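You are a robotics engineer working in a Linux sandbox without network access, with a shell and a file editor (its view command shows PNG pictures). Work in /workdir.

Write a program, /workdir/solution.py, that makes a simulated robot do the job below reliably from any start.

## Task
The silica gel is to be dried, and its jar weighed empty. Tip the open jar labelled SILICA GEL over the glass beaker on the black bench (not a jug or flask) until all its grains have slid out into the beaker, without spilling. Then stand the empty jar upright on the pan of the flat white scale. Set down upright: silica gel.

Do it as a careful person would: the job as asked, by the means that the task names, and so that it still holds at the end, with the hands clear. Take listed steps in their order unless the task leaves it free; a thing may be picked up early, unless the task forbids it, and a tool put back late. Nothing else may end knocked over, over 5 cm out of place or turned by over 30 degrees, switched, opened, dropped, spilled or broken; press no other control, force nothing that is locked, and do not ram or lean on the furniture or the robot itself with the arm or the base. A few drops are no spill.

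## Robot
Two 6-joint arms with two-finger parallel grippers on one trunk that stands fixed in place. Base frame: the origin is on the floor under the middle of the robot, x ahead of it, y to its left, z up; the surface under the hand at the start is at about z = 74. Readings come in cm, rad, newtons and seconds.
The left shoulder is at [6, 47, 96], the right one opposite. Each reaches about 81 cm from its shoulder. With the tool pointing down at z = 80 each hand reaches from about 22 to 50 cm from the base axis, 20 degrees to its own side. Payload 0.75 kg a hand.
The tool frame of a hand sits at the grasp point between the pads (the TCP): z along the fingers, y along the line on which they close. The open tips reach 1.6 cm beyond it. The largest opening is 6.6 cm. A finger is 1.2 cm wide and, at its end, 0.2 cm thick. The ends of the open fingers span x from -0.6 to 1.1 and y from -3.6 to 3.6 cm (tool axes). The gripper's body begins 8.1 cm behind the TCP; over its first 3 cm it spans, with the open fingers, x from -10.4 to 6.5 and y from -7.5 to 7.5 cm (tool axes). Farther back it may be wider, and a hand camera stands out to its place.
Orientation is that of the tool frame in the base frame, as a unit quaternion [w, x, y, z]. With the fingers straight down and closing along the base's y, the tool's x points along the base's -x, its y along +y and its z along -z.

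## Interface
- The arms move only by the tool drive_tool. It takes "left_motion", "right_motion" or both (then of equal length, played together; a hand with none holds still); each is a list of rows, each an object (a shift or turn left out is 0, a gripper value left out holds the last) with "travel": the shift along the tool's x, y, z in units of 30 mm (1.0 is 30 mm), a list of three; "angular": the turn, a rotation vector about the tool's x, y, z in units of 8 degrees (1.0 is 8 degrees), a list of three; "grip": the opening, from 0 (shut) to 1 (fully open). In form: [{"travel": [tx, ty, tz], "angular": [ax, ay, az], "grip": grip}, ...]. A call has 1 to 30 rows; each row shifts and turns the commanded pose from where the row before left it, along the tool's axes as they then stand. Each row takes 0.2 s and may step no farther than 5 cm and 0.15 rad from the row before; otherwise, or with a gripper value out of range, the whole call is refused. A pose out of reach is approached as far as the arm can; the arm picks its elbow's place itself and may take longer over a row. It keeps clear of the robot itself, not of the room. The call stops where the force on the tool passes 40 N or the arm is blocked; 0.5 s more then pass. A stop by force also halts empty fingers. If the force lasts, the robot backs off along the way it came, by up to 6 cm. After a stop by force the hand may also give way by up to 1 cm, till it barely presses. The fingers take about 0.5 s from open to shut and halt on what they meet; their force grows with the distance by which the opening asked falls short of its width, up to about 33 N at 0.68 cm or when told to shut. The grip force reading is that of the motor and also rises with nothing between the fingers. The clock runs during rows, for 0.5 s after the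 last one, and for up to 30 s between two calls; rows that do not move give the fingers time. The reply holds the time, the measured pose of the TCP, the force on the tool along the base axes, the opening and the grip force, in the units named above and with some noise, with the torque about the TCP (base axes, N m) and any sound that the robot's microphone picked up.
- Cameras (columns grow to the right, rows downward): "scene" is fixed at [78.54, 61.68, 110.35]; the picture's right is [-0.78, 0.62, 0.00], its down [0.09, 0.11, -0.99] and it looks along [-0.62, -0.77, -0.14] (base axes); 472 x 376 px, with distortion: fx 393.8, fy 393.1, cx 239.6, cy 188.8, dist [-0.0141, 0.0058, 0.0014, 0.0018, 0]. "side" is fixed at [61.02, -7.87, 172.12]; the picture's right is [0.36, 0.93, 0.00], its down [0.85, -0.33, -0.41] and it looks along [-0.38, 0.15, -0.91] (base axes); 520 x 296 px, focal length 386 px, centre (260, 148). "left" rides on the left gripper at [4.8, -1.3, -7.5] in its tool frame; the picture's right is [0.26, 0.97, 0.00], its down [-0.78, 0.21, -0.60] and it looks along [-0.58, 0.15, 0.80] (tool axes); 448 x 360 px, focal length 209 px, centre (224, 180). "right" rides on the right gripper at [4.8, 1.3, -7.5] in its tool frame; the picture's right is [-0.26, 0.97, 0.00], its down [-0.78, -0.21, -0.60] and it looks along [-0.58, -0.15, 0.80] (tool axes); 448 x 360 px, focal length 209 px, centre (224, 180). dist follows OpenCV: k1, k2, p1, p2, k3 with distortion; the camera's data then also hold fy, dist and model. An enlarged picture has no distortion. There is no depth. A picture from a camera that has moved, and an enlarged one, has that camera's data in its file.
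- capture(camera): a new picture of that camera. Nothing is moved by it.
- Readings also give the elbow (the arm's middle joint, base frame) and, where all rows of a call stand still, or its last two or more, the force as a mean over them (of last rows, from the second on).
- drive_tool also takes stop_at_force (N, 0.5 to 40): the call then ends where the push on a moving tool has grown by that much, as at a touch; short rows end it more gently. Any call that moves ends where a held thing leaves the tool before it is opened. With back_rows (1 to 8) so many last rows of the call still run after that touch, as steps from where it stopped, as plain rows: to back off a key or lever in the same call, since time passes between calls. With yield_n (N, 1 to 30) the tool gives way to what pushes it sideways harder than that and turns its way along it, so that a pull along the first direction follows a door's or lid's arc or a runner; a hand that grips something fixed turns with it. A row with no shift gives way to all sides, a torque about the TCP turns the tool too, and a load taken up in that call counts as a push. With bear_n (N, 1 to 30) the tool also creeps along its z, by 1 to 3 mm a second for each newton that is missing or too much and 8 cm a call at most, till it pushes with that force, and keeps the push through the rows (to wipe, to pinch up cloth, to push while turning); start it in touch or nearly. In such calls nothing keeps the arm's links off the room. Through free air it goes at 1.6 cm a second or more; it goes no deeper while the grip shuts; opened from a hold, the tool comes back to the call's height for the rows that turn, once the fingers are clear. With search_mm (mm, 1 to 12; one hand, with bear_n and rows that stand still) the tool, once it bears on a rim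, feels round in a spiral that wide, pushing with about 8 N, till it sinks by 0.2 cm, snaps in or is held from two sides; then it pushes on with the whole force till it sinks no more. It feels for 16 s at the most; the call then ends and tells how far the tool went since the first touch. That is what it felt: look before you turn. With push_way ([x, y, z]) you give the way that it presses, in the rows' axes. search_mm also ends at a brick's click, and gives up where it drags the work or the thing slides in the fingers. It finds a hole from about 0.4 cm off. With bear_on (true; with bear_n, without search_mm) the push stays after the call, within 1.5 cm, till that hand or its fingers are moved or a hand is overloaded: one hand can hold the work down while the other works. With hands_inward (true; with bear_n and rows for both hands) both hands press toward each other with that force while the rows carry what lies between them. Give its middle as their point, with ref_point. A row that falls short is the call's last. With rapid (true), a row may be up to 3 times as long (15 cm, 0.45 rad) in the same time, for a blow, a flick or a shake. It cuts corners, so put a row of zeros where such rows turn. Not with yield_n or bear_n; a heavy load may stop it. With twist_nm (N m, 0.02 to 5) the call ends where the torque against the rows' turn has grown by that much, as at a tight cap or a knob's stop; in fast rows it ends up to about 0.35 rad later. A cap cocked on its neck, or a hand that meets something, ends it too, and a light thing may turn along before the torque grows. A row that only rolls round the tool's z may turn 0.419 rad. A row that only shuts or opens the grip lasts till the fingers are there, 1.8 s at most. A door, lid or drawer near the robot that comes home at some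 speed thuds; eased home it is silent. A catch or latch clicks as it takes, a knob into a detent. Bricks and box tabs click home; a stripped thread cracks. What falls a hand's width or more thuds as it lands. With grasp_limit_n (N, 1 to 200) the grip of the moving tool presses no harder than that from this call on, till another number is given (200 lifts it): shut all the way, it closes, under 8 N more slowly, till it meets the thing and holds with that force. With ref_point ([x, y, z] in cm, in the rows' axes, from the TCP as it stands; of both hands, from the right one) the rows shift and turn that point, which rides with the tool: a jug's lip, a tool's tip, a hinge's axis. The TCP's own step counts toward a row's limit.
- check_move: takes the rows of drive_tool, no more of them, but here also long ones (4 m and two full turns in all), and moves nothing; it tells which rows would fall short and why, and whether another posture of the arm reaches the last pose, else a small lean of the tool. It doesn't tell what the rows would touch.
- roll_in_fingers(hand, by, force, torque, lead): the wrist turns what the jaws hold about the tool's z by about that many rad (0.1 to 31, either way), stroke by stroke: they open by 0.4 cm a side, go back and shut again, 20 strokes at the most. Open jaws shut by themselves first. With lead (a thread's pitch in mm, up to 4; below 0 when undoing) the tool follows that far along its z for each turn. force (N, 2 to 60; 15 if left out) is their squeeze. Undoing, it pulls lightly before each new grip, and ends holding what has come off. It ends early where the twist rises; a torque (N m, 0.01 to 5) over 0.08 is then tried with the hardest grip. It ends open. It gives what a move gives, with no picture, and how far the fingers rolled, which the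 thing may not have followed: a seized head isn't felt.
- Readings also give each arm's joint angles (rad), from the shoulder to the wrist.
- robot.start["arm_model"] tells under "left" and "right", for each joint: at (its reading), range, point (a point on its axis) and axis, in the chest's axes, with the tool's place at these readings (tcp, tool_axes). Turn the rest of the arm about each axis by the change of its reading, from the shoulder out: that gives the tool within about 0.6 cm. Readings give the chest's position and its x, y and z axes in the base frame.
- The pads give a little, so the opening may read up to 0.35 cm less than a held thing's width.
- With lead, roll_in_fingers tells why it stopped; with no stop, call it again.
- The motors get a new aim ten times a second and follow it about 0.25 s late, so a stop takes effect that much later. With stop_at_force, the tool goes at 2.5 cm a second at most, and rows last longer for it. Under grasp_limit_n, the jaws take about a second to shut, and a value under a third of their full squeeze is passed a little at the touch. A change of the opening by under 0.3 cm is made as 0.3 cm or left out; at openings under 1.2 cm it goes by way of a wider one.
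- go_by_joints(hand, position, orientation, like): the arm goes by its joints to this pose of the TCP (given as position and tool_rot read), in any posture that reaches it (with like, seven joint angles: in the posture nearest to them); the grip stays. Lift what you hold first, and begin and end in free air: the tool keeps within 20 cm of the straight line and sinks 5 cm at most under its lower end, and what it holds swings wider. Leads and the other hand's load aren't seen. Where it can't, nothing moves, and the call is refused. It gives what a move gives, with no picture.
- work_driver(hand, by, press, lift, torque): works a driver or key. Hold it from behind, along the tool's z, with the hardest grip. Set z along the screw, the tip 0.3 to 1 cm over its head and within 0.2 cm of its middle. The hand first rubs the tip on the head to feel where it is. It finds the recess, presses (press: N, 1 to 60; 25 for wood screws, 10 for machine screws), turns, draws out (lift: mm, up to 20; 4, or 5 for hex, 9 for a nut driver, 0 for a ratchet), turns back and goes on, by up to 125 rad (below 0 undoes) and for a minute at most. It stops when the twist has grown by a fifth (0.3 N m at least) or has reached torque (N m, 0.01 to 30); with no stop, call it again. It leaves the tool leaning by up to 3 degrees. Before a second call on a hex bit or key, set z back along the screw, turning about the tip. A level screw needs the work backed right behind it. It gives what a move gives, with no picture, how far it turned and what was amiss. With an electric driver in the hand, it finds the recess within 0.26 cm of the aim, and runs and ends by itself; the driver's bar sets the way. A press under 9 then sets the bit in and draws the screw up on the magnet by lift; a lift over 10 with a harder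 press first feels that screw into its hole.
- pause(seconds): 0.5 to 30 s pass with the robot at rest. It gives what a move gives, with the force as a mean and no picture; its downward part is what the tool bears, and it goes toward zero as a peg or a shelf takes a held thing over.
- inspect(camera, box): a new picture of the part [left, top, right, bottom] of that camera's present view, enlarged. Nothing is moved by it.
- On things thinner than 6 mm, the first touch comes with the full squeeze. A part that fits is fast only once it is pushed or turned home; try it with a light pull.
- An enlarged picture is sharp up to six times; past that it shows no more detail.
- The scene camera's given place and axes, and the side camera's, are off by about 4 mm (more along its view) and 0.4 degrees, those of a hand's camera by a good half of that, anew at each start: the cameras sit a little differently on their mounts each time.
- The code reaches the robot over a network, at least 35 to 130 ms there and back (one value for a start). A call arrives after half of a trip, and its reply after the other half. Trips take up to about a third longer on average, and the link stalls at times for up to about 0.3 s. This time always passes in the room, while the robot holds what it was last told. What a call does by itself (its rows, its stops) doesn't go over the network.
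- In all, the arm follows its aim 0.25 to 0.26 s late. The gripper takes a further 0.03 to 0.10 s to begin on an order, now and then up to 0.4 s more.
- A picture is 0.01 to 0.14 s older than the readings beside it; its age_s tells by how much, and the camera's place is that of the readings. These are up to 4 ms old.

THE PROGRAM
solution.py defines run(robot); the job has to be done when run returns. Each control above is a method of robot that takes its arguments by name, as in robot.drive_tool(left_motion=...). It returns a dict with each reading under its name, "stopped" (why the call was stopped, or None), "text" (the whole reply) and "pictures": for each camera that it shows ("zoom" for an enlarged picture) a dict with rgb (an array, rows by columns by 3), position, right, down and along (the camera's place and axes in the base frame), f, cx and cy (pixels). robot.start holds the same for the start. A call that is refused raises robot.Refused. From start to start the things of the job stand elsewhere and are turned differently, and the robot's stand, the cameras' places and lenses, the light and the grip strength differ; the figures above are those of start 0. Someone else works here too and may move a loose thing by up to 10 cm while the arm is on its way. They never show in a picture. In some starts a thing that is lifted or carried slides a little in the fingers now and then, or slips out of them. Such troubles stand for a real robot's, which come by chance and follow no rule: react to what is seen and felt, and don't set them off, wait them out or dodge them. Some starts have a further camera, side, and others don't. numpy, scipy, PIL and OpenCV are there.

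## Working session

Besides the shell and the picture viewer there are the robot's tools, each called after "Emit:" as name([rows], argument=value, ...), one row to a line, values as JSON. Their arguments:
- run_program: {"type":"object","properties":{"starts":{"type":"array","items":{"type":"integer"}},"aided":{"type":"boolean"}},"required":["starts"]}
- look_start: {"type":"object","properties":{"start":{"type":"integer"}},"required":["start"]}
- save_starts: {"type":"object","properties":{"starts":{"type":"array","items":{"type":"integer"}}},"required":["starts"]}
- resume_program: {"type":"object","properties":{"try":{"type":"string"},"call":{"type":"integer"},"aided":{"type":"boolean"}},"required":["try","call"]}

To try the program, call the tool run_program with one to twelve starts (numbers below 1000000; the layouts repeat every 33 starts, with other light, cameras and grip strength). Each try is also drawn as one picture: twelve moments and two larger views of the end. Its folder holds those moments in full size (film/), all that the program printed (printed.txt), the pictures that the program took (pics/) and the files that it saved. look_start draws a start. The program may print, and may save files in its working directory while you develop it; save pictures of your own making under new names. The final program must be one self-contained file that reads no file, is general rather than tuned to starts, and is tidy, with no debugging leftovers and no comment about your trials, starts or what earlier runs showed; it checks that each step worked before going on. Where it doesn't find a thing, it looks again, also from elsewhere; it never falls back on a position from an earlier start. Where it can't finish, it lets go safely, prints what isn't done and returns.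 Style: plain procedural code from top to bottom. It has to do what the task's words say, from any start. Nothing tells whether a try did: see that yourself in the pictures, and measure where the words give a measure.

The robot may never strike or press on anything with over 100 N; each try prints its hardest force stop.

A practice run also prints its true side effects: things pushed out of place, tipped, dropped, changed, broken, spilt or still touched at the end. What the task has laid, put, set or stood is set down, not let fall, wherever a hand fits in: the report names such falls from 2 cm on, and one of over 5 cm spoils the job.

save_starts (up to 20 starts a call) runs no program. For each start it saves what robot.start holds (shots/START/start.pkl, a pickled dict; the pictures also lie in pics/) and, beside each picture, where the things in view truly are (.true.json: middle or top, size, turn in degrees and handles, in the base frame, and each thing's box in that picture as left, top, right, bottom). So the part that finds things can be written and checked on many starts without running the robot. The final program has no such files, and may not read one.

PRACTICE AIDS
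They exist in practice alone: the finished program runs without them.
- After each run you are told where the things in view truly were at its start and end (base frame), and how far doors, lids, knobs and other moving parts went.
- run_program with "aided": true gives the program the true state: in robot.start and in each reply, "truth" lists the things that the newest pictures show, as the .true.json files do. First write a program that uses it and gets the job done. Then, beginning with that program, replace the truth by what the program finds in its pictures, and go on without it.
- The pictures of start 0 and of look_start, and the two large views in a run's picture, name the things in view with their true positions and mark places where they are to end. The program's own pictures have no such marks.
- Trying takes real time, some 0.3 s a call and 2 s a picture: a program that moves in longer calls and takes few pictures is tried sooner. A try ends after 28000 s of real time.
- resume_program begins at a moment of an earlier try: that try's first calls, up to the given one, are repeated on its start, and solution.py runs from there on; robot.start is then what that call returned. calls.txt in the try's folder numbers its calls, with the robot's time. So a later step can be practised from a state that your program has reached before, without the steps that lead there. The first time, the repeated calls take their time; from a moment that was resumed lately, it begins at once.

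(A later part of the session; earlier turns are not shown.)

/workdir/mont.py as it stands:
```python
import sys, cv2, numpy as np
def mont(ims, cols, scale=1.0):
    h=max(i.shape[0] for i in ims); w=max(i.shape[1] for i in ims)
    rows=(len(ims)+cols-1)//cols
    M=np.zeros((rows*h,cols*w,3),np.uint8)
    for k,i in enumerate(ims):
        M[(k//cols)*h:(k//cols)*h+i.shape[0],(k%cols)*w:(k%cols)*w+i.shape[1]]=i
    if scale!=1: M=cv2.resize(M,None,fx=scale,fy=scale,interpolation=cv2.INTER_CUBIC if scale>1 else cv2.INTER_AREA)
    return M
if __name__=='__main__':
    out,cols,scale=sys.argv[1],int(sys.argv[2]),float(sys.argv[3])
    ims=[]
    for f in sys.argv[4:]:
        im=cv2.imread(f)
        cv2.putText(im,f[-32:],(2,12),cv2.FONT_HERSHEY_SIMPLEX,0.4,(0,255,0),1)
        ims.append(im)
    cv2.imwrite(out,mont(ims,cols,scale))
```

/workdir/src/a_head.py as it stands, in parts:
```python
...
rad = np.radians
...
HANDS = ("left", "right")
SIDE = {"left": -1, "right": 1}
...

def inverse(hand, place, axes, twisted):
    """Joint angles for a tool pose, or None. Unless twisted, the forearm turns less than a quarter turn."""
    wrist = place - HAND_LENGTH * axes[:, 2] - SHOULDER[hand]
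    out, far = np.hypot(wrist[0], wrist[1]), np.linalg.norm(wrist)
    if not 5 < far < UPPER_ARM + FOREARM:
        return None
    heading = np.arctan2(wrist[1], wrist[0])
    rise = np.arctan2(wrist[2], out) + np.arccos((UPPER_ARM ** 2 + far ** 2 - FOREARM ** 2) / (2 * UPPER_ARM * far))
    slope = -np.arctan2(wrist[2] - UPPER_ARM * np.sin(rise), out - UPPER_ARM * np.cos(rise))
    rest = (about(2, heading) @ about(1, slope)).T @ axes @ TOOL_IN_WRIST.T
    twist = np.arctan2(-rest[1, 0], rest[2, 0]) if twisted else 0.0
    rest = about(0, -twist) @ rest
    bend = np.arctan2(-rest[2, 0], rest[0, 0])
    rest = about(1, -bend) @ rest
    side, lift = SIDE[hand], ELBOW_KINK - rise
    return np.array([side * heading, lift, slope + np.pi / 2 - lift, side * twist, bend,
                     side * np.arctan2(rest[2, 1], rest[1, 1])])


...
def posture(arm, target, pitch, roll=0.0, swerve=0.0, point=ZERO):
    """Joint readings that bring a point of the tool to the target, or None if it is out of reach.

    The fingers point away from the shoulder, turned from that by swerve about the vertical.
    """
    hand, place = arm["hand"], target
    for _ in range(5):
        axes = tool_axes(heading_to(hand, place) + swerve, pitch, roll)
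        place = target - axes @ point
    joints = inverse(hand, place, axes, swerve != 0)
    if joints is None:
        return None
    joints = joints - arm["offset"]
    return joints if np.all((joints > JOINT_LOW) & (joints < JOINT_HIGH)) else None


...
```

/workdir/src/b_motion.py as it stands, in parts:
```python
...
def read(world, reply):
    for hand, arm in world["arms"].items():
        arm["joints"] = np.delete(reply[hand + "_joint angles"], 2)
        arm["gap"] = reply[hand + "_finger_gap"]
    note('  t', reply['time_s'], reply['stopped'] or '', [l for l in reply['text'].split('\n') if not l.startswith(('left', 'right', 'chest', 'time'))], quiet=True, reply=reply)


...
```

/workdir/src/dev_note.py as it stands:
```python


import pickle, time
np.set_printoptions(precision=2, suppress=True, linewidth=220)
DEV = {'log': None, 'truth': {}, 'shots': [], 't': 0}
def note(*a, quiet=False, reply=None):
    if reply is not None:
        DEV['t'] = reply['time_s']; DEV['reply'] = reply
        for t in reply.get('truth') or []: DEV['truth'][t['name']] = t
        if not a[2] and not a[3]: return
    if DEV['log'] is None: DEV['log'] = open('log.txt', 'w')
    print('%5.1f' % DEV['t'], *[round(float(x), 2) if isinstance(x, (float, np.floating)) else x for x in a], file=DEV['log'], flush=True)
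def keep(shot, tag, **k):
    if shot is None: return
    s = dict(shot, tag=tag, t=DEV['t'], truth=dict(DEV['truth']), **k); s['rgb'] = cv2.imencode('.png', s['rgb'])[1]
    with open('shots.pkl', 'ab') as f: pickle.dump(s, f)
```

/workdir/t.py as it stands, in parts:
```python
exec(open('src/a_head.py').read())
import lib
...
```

Emit:
run_program(starts=[100,1003], aided=true)

```text
start 100: the program ran to its end; ended at 22 s after 37 calls; force stops 0; side effects: none; picture: runs/010_start100/film.png
truly, at the start (base frame, cm): silica gel jar middle [43.0, 4.1, 78.6], turned 105.0 degrees; lab beaker middle [45.7, 13.7, 78.7], turned -103.0 degrees; bench scale pan top [32.3, -17.0, 75.8], turned -90.0 degrees; bench scale middle [30.5, -17.0, 74.9], turned -90.0 degrees; bench scale tare button middle [21.9, -22.5, 75.9], slid to -0.0 (shut 0.0, open 0.2); soapy water tray middle [47.8, -20.0, 76.1], turned -90.0 degrees; lab thermometer middle [21.0, 30.0, 74.5], turned -90.0 degrees; slit foam collar middle [66.5, -18.7, 90.7]
truly, at the end (base frame, cm): silica gel jar middle [43.0, 4.1, 78.6], turned 105.0 degrees; lab beaker middle [45.7, 13.7, 78.7], turned -103.0 degrees; bench scale pan top [32.3, -17.0, 75.8], turned -90.0 degrees; bench scale tare button middle [21.9, -22.5, 75.9], slid to -0.0 (shut 0.0, open 0.2); bench scale middle [30.5, -17.0, 74.9], turned -90.0 degrees; lab thermometer middle [21.0, 30.0, 74.5], turned -90.0 degrees; soapy water tray middle [47.8, -20.0, 76.1], turned -90.0 degrees
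truly, parts that move: bench scale tare button slides from 0 (shut) to 2 (open) mm: -0 at the start, -0 to -0 on the way, -0 at the end; ultrasonic cleaner lid turns from 0 (shut) to 100 (open) degrees: -0 at the start, -0 to -0 on the way, -0 at the end; front organiser lid turns from 0 (shut) to 100 (open) degrees: -0 at the start, -0 to -0 on the way, -0 at the end; second organiser lid turns from 0 (shut) to 100 (open) degrees: -0 at the start, -0 to -0 on the way, -0 at the end; spare valve knob turns from 0 (shut) to 180 (open) degrees: -0 at the start, -0 to -0 on the way, -0 at the end; ultrasonic cleaner start key slides from 0 (shut) to 2 (open) mm: -0 at the start, -0 to -0 on the way, -0 at the end
['scene', 'right', 'left', 'side'] []

start 1003: the program ran to its end; ended at 22 s after 37 calls; force stops 0; side effects: none; picture: runs/010_start1003/film.png
truly, at the start (base frame, cm): silica gel jar middle [50.2, 4.3, 78.6], turned 70.0 degrees; lab beaker middle [45.2, 16.4, 78.7], turned 16.0 degrees; bench scale pan top [32.3, -12.0, 75.8], turned -90.0 degrees; bench scale middle [30.5, -12.0, 74.9], turned -90.0 degrees; bench scale tare button middle [21.9, -17.5, 75.9], slid to -0.0 (shut 0.0, open 0.2); lab thermometer middle [21.0, 35.0, 74.5], turned -90.0 degrees; soapy water tray middle [47.8, -15.0, 76.1], turned -90.0 degrees; marker pen middle [55.5, 27.5, 74.9], turned -82.0 degrees; slit foam collar middle [66.5, -13.6, 90.7]
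truly, at the end (base frame, cm): silica gel jar middle [50.2, 4.3, 78.6], turned 70.0 degrees; lab beaker middle [45.2, 16.4, 78.7], turned 16.0 degrees; bench scale pan top [32.3, -12.0, 75.8], turned -90.0 degrees; bench scale tare button middle [21.9, -17.5, 75.9], slid to -0.0 (shut 0.0, open 0.2); bench scale middle [30.5, -12.0, 74.9], turned -90.0 degrees; lab thermometer middle [21.0, 35.0, 74.5], turned -90.0 degrees; soapy water tray middle [47.8, -15.0, 76.1], turned -90.0 degrees
truly, parts that move: bench scale tare button slides from 0 (shut) to 2 (open) mm: -0 at the start, -0 to -0 on the way, -0 at the end; ultrasonic cleaner lid turns from 0 (shut) to 100 (open) degrees: -0 at the start, -0 to -0 on the way, -0 at the end; ultrasonic cleaner start key slides from 0 (shut) to 2 (open) mm: -0 at the start, -0 to -0 on the way, -0 at the end; front organiser lid turns from 0 (shut) to 100 (open) degrees: -0 at the start, -0 to -0 on the way, -0 at the end; second organiser lid turns from 0 (shut) to 100 (open) degrees: -0 at the start, -0 to -0 on the way, -0 at the end; spare valve knob turns from 0 (shut) to 180 (open) degrees: -0 at the start, -0 to -0 on the way, -0 at the end
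['scene', 'right', 'left', 'side'] []
```

```bash
cd /workdir && python3 - <<'E'
s=open('src/a_head.py').read()
s=s.replace('''def inverse(hand, place, axes, twisted):
    """Joint angles for a tool pose, or None. Unless twisted, the forearm turns less than a quarter turn."""''','''def inverse(hand, place, axes, bent):
    """Joint angles for a tool pose, or None. The wrist is bent down (1), up (-1) or in the arm's plane (0)."""''')
s=s.replace("twist = np.arctan2(-rest[1, 0], rest[2, 0]) if twisted else 0.0","twist = np.arctan2(bent * rest[1, 0], -bent * rest[2, 0]) if bent else 0.0")
s=s.replace("inverse(hand, place, axes, swerve != 0)","inverse(hand, place, axes, 0 if swerve == 0 else 1 if pitch > rad(55) else -1)")
open('src/a_head.py','w').write(s)
E
cat > dl.py <<'E'
import pickle,glob,cv2,numpy as np
from mont import mont
def load(d):
    out=[]
    with open(d+'/shots.pkl','rb') as f:
        while True:
            try: s=pickle.load(f)
            except EOFError: break
            s['rgb']=cv2.imdecode(s['rgb'],1); s['run']=d.split('start')[-1]; out.append(s)
    return out
def show(ims,cols,scale=1,out='v/a.png'):
    cv2.imwrite(out,mont(ims,cols,scale))
def bgr(s,text=None,gain=1):
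    im=np.clip(s['rgb'][:,:,::-1].astype(np.float32)*gain,0,255).astype(np.uint8).copy()
    cv2.putText(im,text or f"{s['run']} {s['camera']} {s['tag']}",(2,14),0,0.55,(0,255,0),1); return im
def draw(im,uv,col=(0,255,0),closed=True):
    cv2.polylines(im,[np.round((uv-0.5)*16).astype(np.int32)],closed,col,1,cv2.LINE_AA,4)
E
python3 -c "
from dl import *
S=load('runs/010_start1003'); print(len(S))
show([bgr(s) for s in S if s['tag'].startswith(('rim','ring near','whole'))],4,0.75)"
```

```text
32
```

View /workdir/v/a.png

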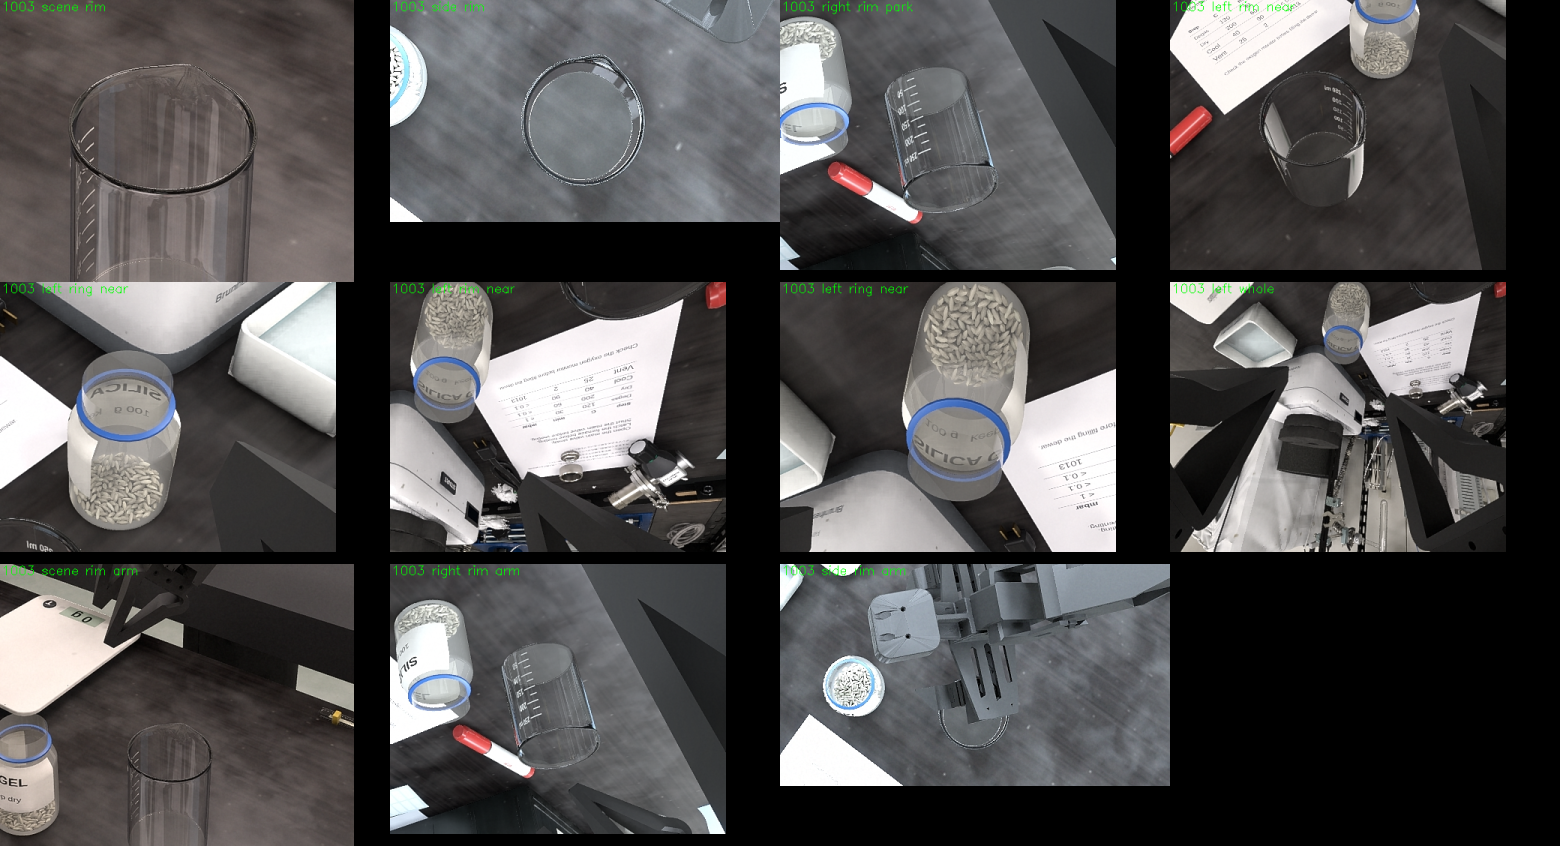

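```bash
cd /workdir && cat src/a_head.py src/dev_note.py src/b_motion.py src/c_camera.py src/x_collect.py > solution.py; python3 -c "
exec(open('solution.py').read())
for h in HANDS:
    a=dict(hand=h,offset=np.zeros(6)); s=SIDE[h]; print(posture(a,np.array([33.0,-34.0*s,110]),rad(68),0,s*rad(40)))
print([(n,n%33) for n in (2020,3013,4036,5024,6034,7003,8007,9023,10025,11054)])
"
```

```text
[ 0.25 -0.37  1.86  0.3   1.41 -0.91]
[ 0.25 -0.37  1.86  0.3   1.41 -0.91]
[(2020, 7), (3013, 10), (4036, 10), (5024, 8), (6034, 28), (7003, 7), (8007, 21), (9023, 14), (10025, 26), (11054, 32)]
```

Emit:
save_starts(starts=[5000,15001,25002,35003,45004,155005,265006,375007,485008,595009,605010,715011,825012,935013,945014,955015,965016,975017,985018,995019])

```text
shots/5000: start.pkl, pics/000_scene.true.json, pics/000_right.true.json, pics/000_left.true.json, pics/000_side.true.json
shots/15001: start.pkl, pics/000_scene.true.json, pics/000_right.true.json, pics/000_left.true.json, pics/000_side.true.json
shots/25002: start.pkl, pics/000_scene.true.json, pics/000_right.true.json, pics/000_left.true.json, pics/000_side.true.json
shots/35003: start.pkl, pics/000_scene.true.json, pics/000_right.true.json, pics/000_left.true.json, pics/000_side.true.json
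shots/45004: start.pkl, pics/000_scene.true.json, pics/000_right.true.json, pics/000_left.true.json, pics/000_side.true.json
shots/155005: start.pkl, pics/000_scene.true.json, pics/000_right.true.json, pics/000_left.true.json, pics/000_side.true.json
shots/265006: start.pkl, pics/000_scene.true.json, pics/000_right.true.json, pics/000_left.true.json, pics/000_side.true.json
shots/375007: start.pkl, pics/000_scene.true.json, pics/000_right.true.json, pics/000_left.true.json, pics/000_side.true.json
shots/485008: start.pkl, pics/000_scene.true.json, pics/000_right.true.json, pics/000_left.true.json, pics/000_side.true.json
shots/595009: start.pkl, pics/000_scene.true.json, pics/000_right.true.json, pics/000_left.true.json, pics/000_side.true.json
shots/605010: start.pkl, pics/000_scene.true.json, pics/000_right.true.json, pics/000_left.true.json, pics/000_side.true.json
shots/715011: start.pkl, pics/000_scene.true.json, pics/000_right.true.json, pics/000_left.true.json, pics/000_side.true.json
shots/825012: start.pkl, pics/000_scene.true.json, pics/000_right.true.json, pics/000_left.true.json, pics/000_side.true.json
shots/935013: start.pkl, pics/000_scene.true.json, pics/000_right.true.json, pics/000_left.true.json, pics/000_side.true.json
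shots/945014: start.pkl, pics/000_scene.true.json, pics/000_right.true.json, pics/000_left.true.json, pics/000_side.true.json
shots/955015: start.pkl, pics/000_scene.true.json, pics/000_right.true.json, pics/000_left.true.json, pics/000_side.true.json
shots/965016: start.pkl, pics/000_scene.true.json, pics/000_right.true.json, pics/000_left.true.json, pics/000_side.true.json
shots/975017: start.pkl, pics/000_scene.true.json, pics/000_right.true.json, pics/000_left.true.json, pics/000_side.true.json
shots/985018: start.pkl, pics/000_scene.true.json, pics/000_right.true.json, pics/000_left.true.json, pics/000_side.true.json
shots/995019: start.pkl, pics/000_scene.true.json, pics/000_right.true.json, pics/000_left.true.json, pics/000_side.true.json
```

Emit:
run_program(starts=[2020,3013,4034,5024,6034,7007,8007,9023,10025,11054], aided=true)

```text
start 2020: the program ran to its end; ended at 15 s after 36 calls; force stops 0; side effects: none; picture: runs/012_start2020/film.png
truly, at the start (base frame, cm): silica gel jar middle [52.2, -8.3, 78.6], turned 87.0 degrees; lab beaker middle [48.9, 28.4, 78.7], turned 3.0 degrees; bench scale pan top [37.3, -17.0, 75.8], turned -90.0 degrees; bench scale tare button middle [26.9, -22.5, 75.9], slid to -0.0 (shut 0.0, open 0.2); bench scale middle [35.5, -17.0, 74.9], turned -90.0 degrees; lab thermometer middle [26.0, 30.0, 74.5], turned -90.0 degrees; soapy water tray middle [52.8, -20.0, 76.1], turned -90.0 degrees
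truly, at the end (base frame, cm): silica gel jar middle [52.2, -8.3, 78.6], turned 87.0 degrees; lab beaker middle [48.9, 28.4, 78.7], turned 3.0 degrees; bench scale pan top [37.3, -17.0, 75.8], turned -90.0 degrees; bench scale tare button middle [26.9, -22.5, 75.9], slid to -0.0 (shut 0.0, open 0.2); bench scale middle [35.5, -17.0, 74.9], turned -90.0 degrees; lab thermometer middle [26.0, 30.0, 74.5], turned -90.0 degrees; soapy water tray middle [52.8, -20.0, 76.1], turned -90.0 degrees
truly, parts that move: bench scale tare button slides from 0 (shut) to 2 (open) mm: -0 at the start, -0 to -0 on the way, -0 at the end; front organiser lid turns from 0 (shut) to 100 (open) degrees: -0 at the start, -0 to -0 on the way, -0 at the end; second organiser lid turns from 0 (shut) to 100 (open) degrees: -0 at the start, -0 to -0 on the way, -0 at the end; third organiser lid turns from 0 (shut) to 100 (open) degrees: -0 at the start, -0 to -0 on the way, -0 at the end; rear organiser lid turns from 0 (shut) to 100 (open) degrees: -0 at the start, -0 to -0 on the way, -0 at the end; ultrasonic cleaner start key slides from 0 (shut) to 2 (open) mm: -0 at the start, -0 to -0 on the way, -0 at the end; ultrasonic cleaner lid turns from 0 (shut) to 100 (open) degrees: -0 at the start, -0 to -0 on the way, -0 at the end
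['scene', 'right', 'left', 'side'] []

start 3013: the program ran to its end; ended at 15 s after 36 calls; force stops 0; side effects: none; picture: runs/012_start3013/film.png
truly, at the start (base frame, cm): silica gel jar middle [53.6, -9.2, 78.6], turned 88.0 degrees; lab beaker middle [50.6, 5.1, 78.7], turned 90.0 degrees; bench scale pan top [37.3, -22.0, 75.8], turned -90.0 degrees; bench scale middle [35.5, -22.0, 74.9], turned -90.0 degrees; bench scale tare button middle [26.9, -27.5, 75.9], slid to -0.0 (shut 0.0, open 0.2); lab thermometer middle [26.0, 25.0, 74.5], turned -90.0 degrees; soapy water tray middle [52.8, -25.0, 76.1], turned -90.0 degrees
truly, at the end (base frame, cm): silica gel jar middle [53.6, -9.2, 78.6], turned 88.0 degrees; lab beaker middle [50.6, 5.1, 78.7], turned 90.0 degrees; bench scale pan top [37.3, -22.0, 75.8], turned -90.0 degrees; bench scale tare button middle [26.9, -27.5, 75.9], slid to -0.0 (shut 0.0, open 0.2); lab thermometer middle [26.0, 25.0, 74.5], turned -90.0 degrees; bench scale middle [35.5, -22.0, 74.9], turned -90.0 degrees
truly, parts that move: bench scale tare button slides from 0 (shut) to 2 (open) mm: -0 at the start, -0 to -0 on the way, -0 at the end; ultrasonic cleaner start key slides from 0 (shut) to 2 (open) mm: -0 at the start, -0 to -0 on the way, -0 at the end; front organiser lid turns from 0 (shut) to 100 (open) degrees: -0 at the start, -0 to -0 on the way, -0 at the end; spare valve knob turns from 0 (shut) to 180 (open) degrees: -0 at the start, -0 to -0 on the way, -0 at the end; ultrasonic cleaner lid turns from 0 (shut) to 100 (open) degrees: -0 at the start, -0 to -0 on the way, -0 at the end
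['scene', 'right', 'left', 'side'] []

start 4034: the program ran to its end; ended at 16 s after 37 calls; force stops 0; side effects: none; picture: runs/012_start4034/film.png
truly, at the start (base frame, cm): silica gel jar middle [43.2, -8.2, 78.6], turned 121.0 degrees; lab beaker middle [45.7, 2.5, 78.7], turned -157.0 degrees; bench scale pan top [32.3, -22.0, 75.8], turned -90.0 degrees; lab thermometer middle [21.0, 25.0, 74.5], turned -90.0 degrees; bench scale tare button middle [21.9, -27.5, 75.9], slid to -0.0 (shut 0.0, open 0.2); bench scale middle [30.5, -22.0, 74.9], turned -90.0 degrees
truly, at the end (base frame, cm): silica gel jar middle [43.2, -8.2, 78.6], turned 121.0 degrees; lab beaker middle [45.7, 2.5, 78.7], turned -157.0 degrees; bench scale pan top [32.3, -22.0, 75.8], turned -90.0 degrees; bench scale middle [30.5, -22.0, 74.9], turned -90.0 degrees; bench scale tare button middle [21.9, -27.5, 75.9], slid to -0.0 (shut 0.0, open 0.2); lab thermometer middle [21.0, 25.0, 74.5], turned -90.0 degrees; soapy water tray middle [47.8, -25.0, 76.1], turned -90.0 degrees
truly, parts that move: bench scale tare button slides from 0 (shut) to 2 (open) mm: -0 at the start, -0 to -0 on the way, -0 at the end; ultrasonic cleaner lid turns from 0 (shut) to 100 (open) degrees: -0 at the start, -0 to -0 on the way, -0 at the end; ultrasonic cleaner start key slides from 0 (shut) to 2 (open) mm: -0 at the start, -0 to -0 on the way, -0 at the end; front organiser lid turns from 0 (shut) to 100 (open) degrees: -0 at the start, -0 to -0 on the way, -0 at the end; spare valve knob turns from 0 (shut) to 180 (open) degrees: -0 at the start, -0 to -0 on the way, -0 at the end
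['scene', 'right', 'left', 'side'] []

start 5024: the program ran to its end; ended at 15 s after 37 calls; force stops 0; side effects: none; picture: runs/012_start5024/film.png
truly, at the start (base frame, cm): silica gel jar middle [43.2, -8.2, 78.6], turned 121.0 degrees; lab beaker middle [45.7, 2.5, 78.7], turned -157.0 degrees; bench scale pan top [32.3, -22.0, 75.8], turned -90.0 degrees; lab thermometer middle [21.0, 25.0, 74.5], turned -90.0 degrees; bench scale tare button middle [21.9, -27.5, 75.9], slid to -0.0 (shut 0.0, open 0.2); bench scale middle [30.5, -22.0, 74.9], turned -90.0 degrees; marker pen middle [55.5, 17.5, 74.9], turned -82.0 degrees; soapy water tray middle [47.8, -25.0, 76.1], turned -90.0 degrees
truly, at the end (base frame, cm): silica gel jar middle [43.2, -8.2, 78.6], turned 121.0 degrees; lab beaker middle [45.7, 2.5, 78.7], turned -157.0 degrees; bench scale pan top [32.3, -22.0, 75.8], turned -90.0 degrees; bench scale middle [30.5, -22.0, 74.9], turned -90.0 degrees; bench scale tare button middle [21.9, -27.5, 75.9], slid to -0.0 (shut 0.0, open 0.2); lab thermometer middle [21.0, 25.0, 74.5], turned -90.0 degrees; soapy water tray middle [47.8, -25.0, 76.1], turned -90.0 degrees
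truly, parts that move: bench scale tare button slides from 0 (shut) to 2 (open) mm: -0 at the start, -0 to -0 on the way, -0 at the end; ultrasonic cleaner lid turns from 0 (shut) to 100 (open) degrees: -0 at the start, -0 to -0 on the way, -0 at the end; front organiser lid turns from 0 (shut) to 100 (open) degrees: -0 at the start, -0 to -0 on the way, -0 at the end; spare valve knob turns from 0 (shut) to 180 (open) degrees: -0 at the start, -0 to -0 on the way, -0 at the end; ultrasonic cleaner start key slides from 0 (shut) to 2 (open) mm: -0 at the start, -0 to -0 on the way, -0 at the end
['scene', 'right', 'left', 'side'] []

start 6034: the program ran to its end; ended at 17 s after 36 calls; force stops 0; side effects: none; picture: runs/012_start6034/film.png
truly, at the start (base frame, cm): silica gel jar middle [49.2, -9.1, 78.6], turned 158.0 degrees; lab beaker middle [43.7, 2.2, 78.7], turned 93.0 degrees; bench scale pan top [32.3, -22.0, 75.8], turned -90.0 degrees; bench scale middle [30.5, -22.0, 74.9], turned -90.0 degrees; bench scale tare button middle [21.9, -27.5, 75.9], slid to -0.0 (shut 0.0, open 0.2); soapy water tray middle [47.8, -25.0, 76.1], turned -90.0 degrees; slit foam collar middle [66.5, -23.7, 90.7]; foam pad middle [66.2, -23.4, 88.2]; ultrasonic cleaner lid middle [66.2, -24.6, 86.7], turned to -0.0 degrees (shut 0.0, open 100.0); measuring jug middle [54.0, -50.0, 81.2], turned -70.0 degrees; lab thermometer middle [21.0, 25.0, 74.5], turned -90.0 degrees; ultrasonic cleaner middle [67.1, -24.4, 80.2], turned -92.0 degrees; marker pen middle [55.5, 17.5, 74.9], turned -82.0 degrees
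truly, at the end (base frame, cm): silica gel jar middle [49.2, -9.1, 78.6], turned 158.0 degrees; lab beaker middle [43.7, 2.2, 78.7], turned 93.0 degrees; bench scale pan top [32.3, -22.0, 75.8], turned -90.0 degrees; bench scale middle [30.5, -22.0, 74.9], turned -90.0 degrees; bench scale tare button middle [21.9, -27.5, 75.9], slid to -0.0 (shut 0.0, open 0.2); lab thermometer middle [21.0, 25.0, 74.5], turned -90.0 degrees; soapy water tray middle [47.8, -25.0, 76.1], turned -90.0 degrees
truly, parts that move: bench scale tare button slides from 0 (shut) to 2 (open) mm: -0 at the start, -0 to -0 on the way, -0 at the end; ultrasonic cleaner lid turns from 0 (shut) to 100 (open) degrees: -0 at the start, -0 to -0 on the way, -0 at the end; front organiser lid turns from 0 (shut) to 100 (open) degrees: -0 at the start, -0 to -0 on the way, -0 at the end; spare valve knob turns from 0 (shut) to 180 (open) degrees: -0 at the start, -0 to -0 on the way, -0 at the end; ultrasonic cleaner start key slides from 0 (shut) to 2 (open) mm: -0 at the start, -0 to -0 on the way, -0 at the end
['scene', 'right', 'left', 'side'] []

start 7007: the program ran to its end; ended at 15 s after 36 calls; force stops 0; side effects: none; picture: runs/012_start7007/film.png
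truly, at the start (base frame, cm): silica gel jar middle [51.2, -7.3, 78.6], turned -85.0 degrees; lab beaker middle [51.6, 26.6, 78.7], turned -46.0 degrees; bench scale pan top [37.3, -17.0, 75.8], turned -90.0 degrees; bench scale tare button middle [26.9, -22.5, 75.9], slid to -0.0 (shut 0.0, open 0.2); bench scale middle [35.5, -17.0, 74.9], turned -90.0 degrees; lab thermometer middle [26.0, 30.0, 74.5], turned -90.0 degrees; soapy water tray middle [52.8, -20.0, 76.1], turned -90.0 degrees
truly, at the end (base frame, cm): silica gel jar middle [51.2, -7.3, 78.6], turned -85.0 degrees; lab beaker middle [51.6, 26.6, 78.7], turned -46.0 degrees; bench scale pan top [37.3, -17.0, 75.8], turned -90.0 degrees; bench scale tare button middle [26.9, -22.5, 75.9], slid to -0.0 (shut 0.0, open 0.2); bench scale middle [35.5, -17.0, 74.9], turned -90.0 degrees; lab thermometer middle [26.0, 30.0, 74.5], turned -90.0 degrees; soapy water tray middle [52.8, -20.0, 76.1], turned -90.0 degrees
truly, parts that move: bench scale tare button slides from 0 (shut) to 2 (open) mm: -0 at the start, -0 to -0 on the way, -0 at the end; front organiser lid turns from 0 (shut) to 100 (open) degrees: -0 at the start, -0 to -0 on the way, -0 at the end; second organiser lid turns from 0 (shut) to 100 (open) degrees: -0 at the start, -0 to -0 on the way, -0 at the end; third organiser lid turns from 0 (shut) to 100 (open) degrees: -0 at the start, -0 to -0 on the way, -0 at the end; ultrasonic cleaner start key slides from 0 (shut) to 2 (open) mm: -0 at the start, -0 to -0 on the way, -0 at the end; ultrasonic cleaner lid turns from 0 (shut) to 100 (open) degrees: -0 at the start, -0 to -0 on the way, -0 at the end
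['scene', 'right', 'left', 'side'] []

start 8007: the program ran to its end; ended at 15 s after 36 calls; force stops 0; side effects: none; picture: runs/012_start8007/film.png
truly, at the start (base frame, cm): silica gel jar middle [48.7, -4.8, 78.6], turned 146.0 degrees; lab beaker middle [44.3, 29.3, 78.7], turned -54.0 degrees; bench scale pan top [32.3, -17.0, 75.8], turned -90.0 degrees; bench scale middle [30.5, -17.0, 74.9], turned -90.0 degrees; bench scale tare button middle [21.9, -22.5, 75.9], slid to -0.0 (shut 0.0, open 0.2); soapy water tray middle [47.8, -20.0, 76.1], turned -90.0 degrees; lab thermometer middle [21.0, 30.0, 74.5], turned -90.0 degrees; slit foam collar middle [66.5, -18.7, 90.7]; foam pad middle [66.2, -18.4, 88.2]; ultrasonic cleaner lid middle [66.2, -19.6, 86.7], turned to -0.0 degrees (shut 0.0, open 100.0)
truly, at the end (base frame, cm): silica gel jar middle [48.7, -4.8, 78.6], turned 146.0 degrees; lab beaker middle [44.3, 29.3, 78.7], turned -54.0 degrees; bench scale pan top [32.3, -17.0, 75.8], turned -90.0 degrees; bench scale tare button middle [21.9, -22.5, 75.9], slid to -0.0 (shut 0.0, open 0.2); bench scale middle [30.5, -17.0, 74.9], turned -90.0 degrees; lab thermometer middle [21.0, 30.0, 74.5], turned -90.0 degrees; soapy water tray middle [47.8, -20.0, 76.1], turned -90.0 degrees
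truly, parts that move: bench scale tare button slides from 0 (shut) to 2 (open) mm: -0 at the start, -0 to -0 on the way, -0 at the end; ultrasonic cleaner lid turns from 0 (shut) to 100 (open) degrees: -0 at the start, -0 to -0 on the way, -0 at the end; front organiser lid turns from 0 (shut) to 100 (open) degrees: -0 at the start, -0 to -0 on the way, -0 at the end; second organiser lid turns from 0 (shut) to 100 (open) degrees: -0 at the start, -0 to -0 on the way, -0 at the end; third organiser lid turns from 0 (shut) to 100 (open) degrees: -0 at the start, -0 to -0 on the way, -0 at the end; ultrasonic cleaner start key slides from 0 (shut) to 2 (open) mm: -0 at the start, -0 to -0 on the way, -0 at the end
['scene', 'right', 'left', 'side'] []

start 9023: the program ran to its end; ended at 14 s after 36 calls; force stops 0; side effects: none; picture: runs/012_start9023/film.png
truly, at the start (base frame, cm): silica gel jar middle [48.2, -11.8, 78.6], turned -110.0 degrees; lab beaker middle [43.1, 23.9, 78.7], turned 99.0 degrees; bench scale pan top [32.3, -22.0, 75.8], turned -90.0 degrees; bench scale middle [30.5, -22.0, 74.9], turned -90.0 degrees; bench scale tare button middle [21.9, -27.5, 75.9], slid to -0.0 (shut 0.0, open 0.2); lab thermometer middle [21.0, 25.0, 74.5], turned -90.0 degrees; soapy water tray middle [47.8, -25.0, 76.1], turned -90.0 degrees; slit foam collar middle [66.5, -23.6, 90.7]
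truly, at the end (base frame, cm): silica gel jar middle [48.2, -11.8, 78.6], turned -110.0 degrees; lab beaker middle [43.1, 23.9, 78.7], turned 99.0 degrees; bench scale pan top [32.3, -22.0, 75.8], turned -90.0 degrees; bench scale middle [30.5, -22.0, 74.9], turned -90.0 degrees; bench scale tare button middle [21.9, -27.5, 75.9], slid to -0.0 (shut 0.0, open 0.2); lab thermometer middle [21.0, 25.0, 74.5], turned -90.0 degrees; soapy water tray middle [47.8, -25.0, 76.1], turned -90.0 degrees
truly, parts that move: bench scale tare button slides from 0 (shut) to 2 (open) mm: -0 at the start, -0 to -0 on the way, -0 at the end; ultrasonic cleaner lid turns from 0 (shut) to 100 (open) degrees: -0 at the start, -0 to -0 on the way, -0 at the end; front organiser lid turns from 0 (shut) to 100 (open) degrees: -0 at the start, -0 to -0 on the way, -0 at the end; second organiser lid turns from 0 (shut) to 100 (open) degrees: -0 at the start, -0 to -0 on the way, -0 at the end; third organiser lid turns from 0 (shut) to 100 (open) degrees: -0 at the start, -0 to -0 on the way, -0 at the end; ultrasonic cleaner start key slides from 0 (shut) to 2 (open) mm: -0 at the start, -0 to -0 on the way, -0 at the end
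['scene', 'right', 'left', 'side'] []

start 10025: the program ran to its end; ended at 15 s after 36 calls; force stops 0; side effects: none; picture: runs/012_start10025/film.png
truly, at the start (base frame, cm): silica gel jar middle [52.7, 6.9, 78.6], turned -107.0 degrees; lab beaker middle [49.2, 29.7, 78.7], turned -24.0 degrees; bench scale pan top [37.3, -12.0, 75.8], turned -90.0 degrees; bench scale middle [35.5, -12.0, 74.9], turned -90.0 degrees; bench scale tare button middle [26.9, -17.5, 75.9], slid to -0.0 (shut 0.0, open 0.2); lab thermometer middle [26.0, 35.0, 74.5], turned -90.0 degrees; soapy water tray middle [52.8, -15.0, 76.1], turned -90.0 degrees
truly, at the end (base frame, cm): silica gel jar middle [52.7, 6.9, 78.6], turned -107.0 degrees; lab beaker middle [49.2, 29.7, 78.7], turned -24.0 degrees; bench scale pan top [37.3, -12.0, 75.8], turned -90.0 degrees; bench scale tare button middle [26.9, -17.5, 75.9], slid to -0.0 (shut 0.0, open 0.2); bench scale middle [35.5, -12.0, 74.9], turned -90.0 degrees; lab thermometer middle [26.0, 35.0, 74.5], turned -90.0 degrees; soapy water tray middle [52.8, -15.0, 76.1], turned -90.0 degrees
truly, parts that move: bench scale tare button slides from 0 (shut) to 2 (open) mm: -0 at the start, -0 to -0 on the way, -0 at the end; front organiser lid turns from 0 (shut) to 100 (open) degrees: -0 at the start, -0 to -0 on the way, -0 at the end; second organiser lid turns from 0 (shut) to 100 (open) degrees: -0 at the start, -0 to -0 on the way, -0 at the end; third organiser lid turns from 0 (shut) to 100 (open) degrees: -0 at the start, -0 to -0 on the way, -0 at the end; ultrasonic cleaner start key slides from 0 (shut) to 2 (open) mm: -0 at the start, -0 to -0 on the way, -0 at the end; ultrasonic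 cleaner lid turns from 0 (shut) to 100 (open) degrees: -0 at the start, -0 to -0 on the way, -0 at the end; spare valve knob turns from 0 (shut) to 180 (open) degrees: -0 at the start, -0 to -0 on the way, -0 at the end
['scene', 'right', 'left', 'side'] []

start 11054: the program ran to its end; ended at 17 s after 34 calls; force stops 0; side effects: none; picture: runs/012_start11054/film.png
truly, at the start (base frame, cm): silica gel jar middle [43.6, 11.3, 78.6], turned 152.0 degrees; lab beaker middle [44.3, 33.9, 78.7], turned 17.0 degrees; bench scale pan top [32.3, -12.0, 75.8], turned -90.0 degrees; front organiser lid middle [59.7, 52.7, 89.6], turned to -0.0 degrees (shut 0.0, open 100.0); bench scale middle [30.5, -12.0, 74.9], turned -90.0 degrees; lid middle [49.0, 61.0, 82.9], turned -90.0 degrees; bench scale tare button middle [21.9, -17.5, 75.9], slid to -0.0 (shut 0.0, open 0.2); second organiser lid middle [65.4, 52.7, 89.6], turned to -0.0 degrees (shut 0.0, open 100.0); lab thermometer middle [21.0, 35.0, 74.5], turned -90.0 degrees; marker pen middle [55.5, 27.5, 74.9], turned -82.0 degrees; soapy water tray middle [47.8, -15.0, 76.1], turned -90.0 degrees; silica sand jar middle [49.0, 61.0, 78.6], turned -90.0 degrees; third organiser lid middle [71.1, 52.7, 89.6], turned to -0.0 degrees (shut 0.0, open 100.0); slit foam collar middle [66.5, -13.6, 90.7]; foam pad middle [66.2, -13.4, 88.2]; ultrasonic cleaner lid middle [66.2, -14.6, 86.7], turned to -0.0 degrees (shut 0.0, open 100.0)
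truly, at the end (base frame, cm): silica gel jar middle [43.6, 11.3, 78.6], turned 152.0 degrees; lab beaker middle [44.3, 33.9, 78.7], turned 17.0 degrees; bench scale pan top [32.3, -12.0, 75.8], turned -90.0 degrees; bench scale tare button middle [21.9, -17.5, 75.9], slid to -0.0 (shut 0.0, open 0.2); bench scale middle [30.5, -12.0, 74.9], turned -90.0 degrees; lab thermometer middle [21.0, 35.0, 74.5], turned -90.0 degrees; soapy water tray middle [47.8, -15.0, 76.1], turned -90.0 degrees
truly, parts that move: front organiser lid turns from 0 (shut) to 100 (open) degrees: -0 at the start, -0 to -0 on the way, -0 at the end; bench scale tare button slides from 0 (shut) to 2 (open) mm: -0 at the start, -0 to -0 on the way, -0 at the end; second organiser lid turns from 0 (shut) to 100 (open) degrees: -0 at the start, -0 to -0 on the way, -0 at the end; third organiser lid turns from 0 (shut) to 100 (open) degrees: -0 at the start, -0 to -0 on the way, -0 at the end; ultrasonic cleaner lid turns from 0 (shut) to 100 (open) degrees: -0 at the start, -0 to -0 on the way, -0 at the end; ultrasonic cleaner start key slides from 0 (shut) to 2 (open) mm: -0 at the start, -0 to -0 on the way, -0 at the end
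['scene', 'right', 'left', 'side'] []
```

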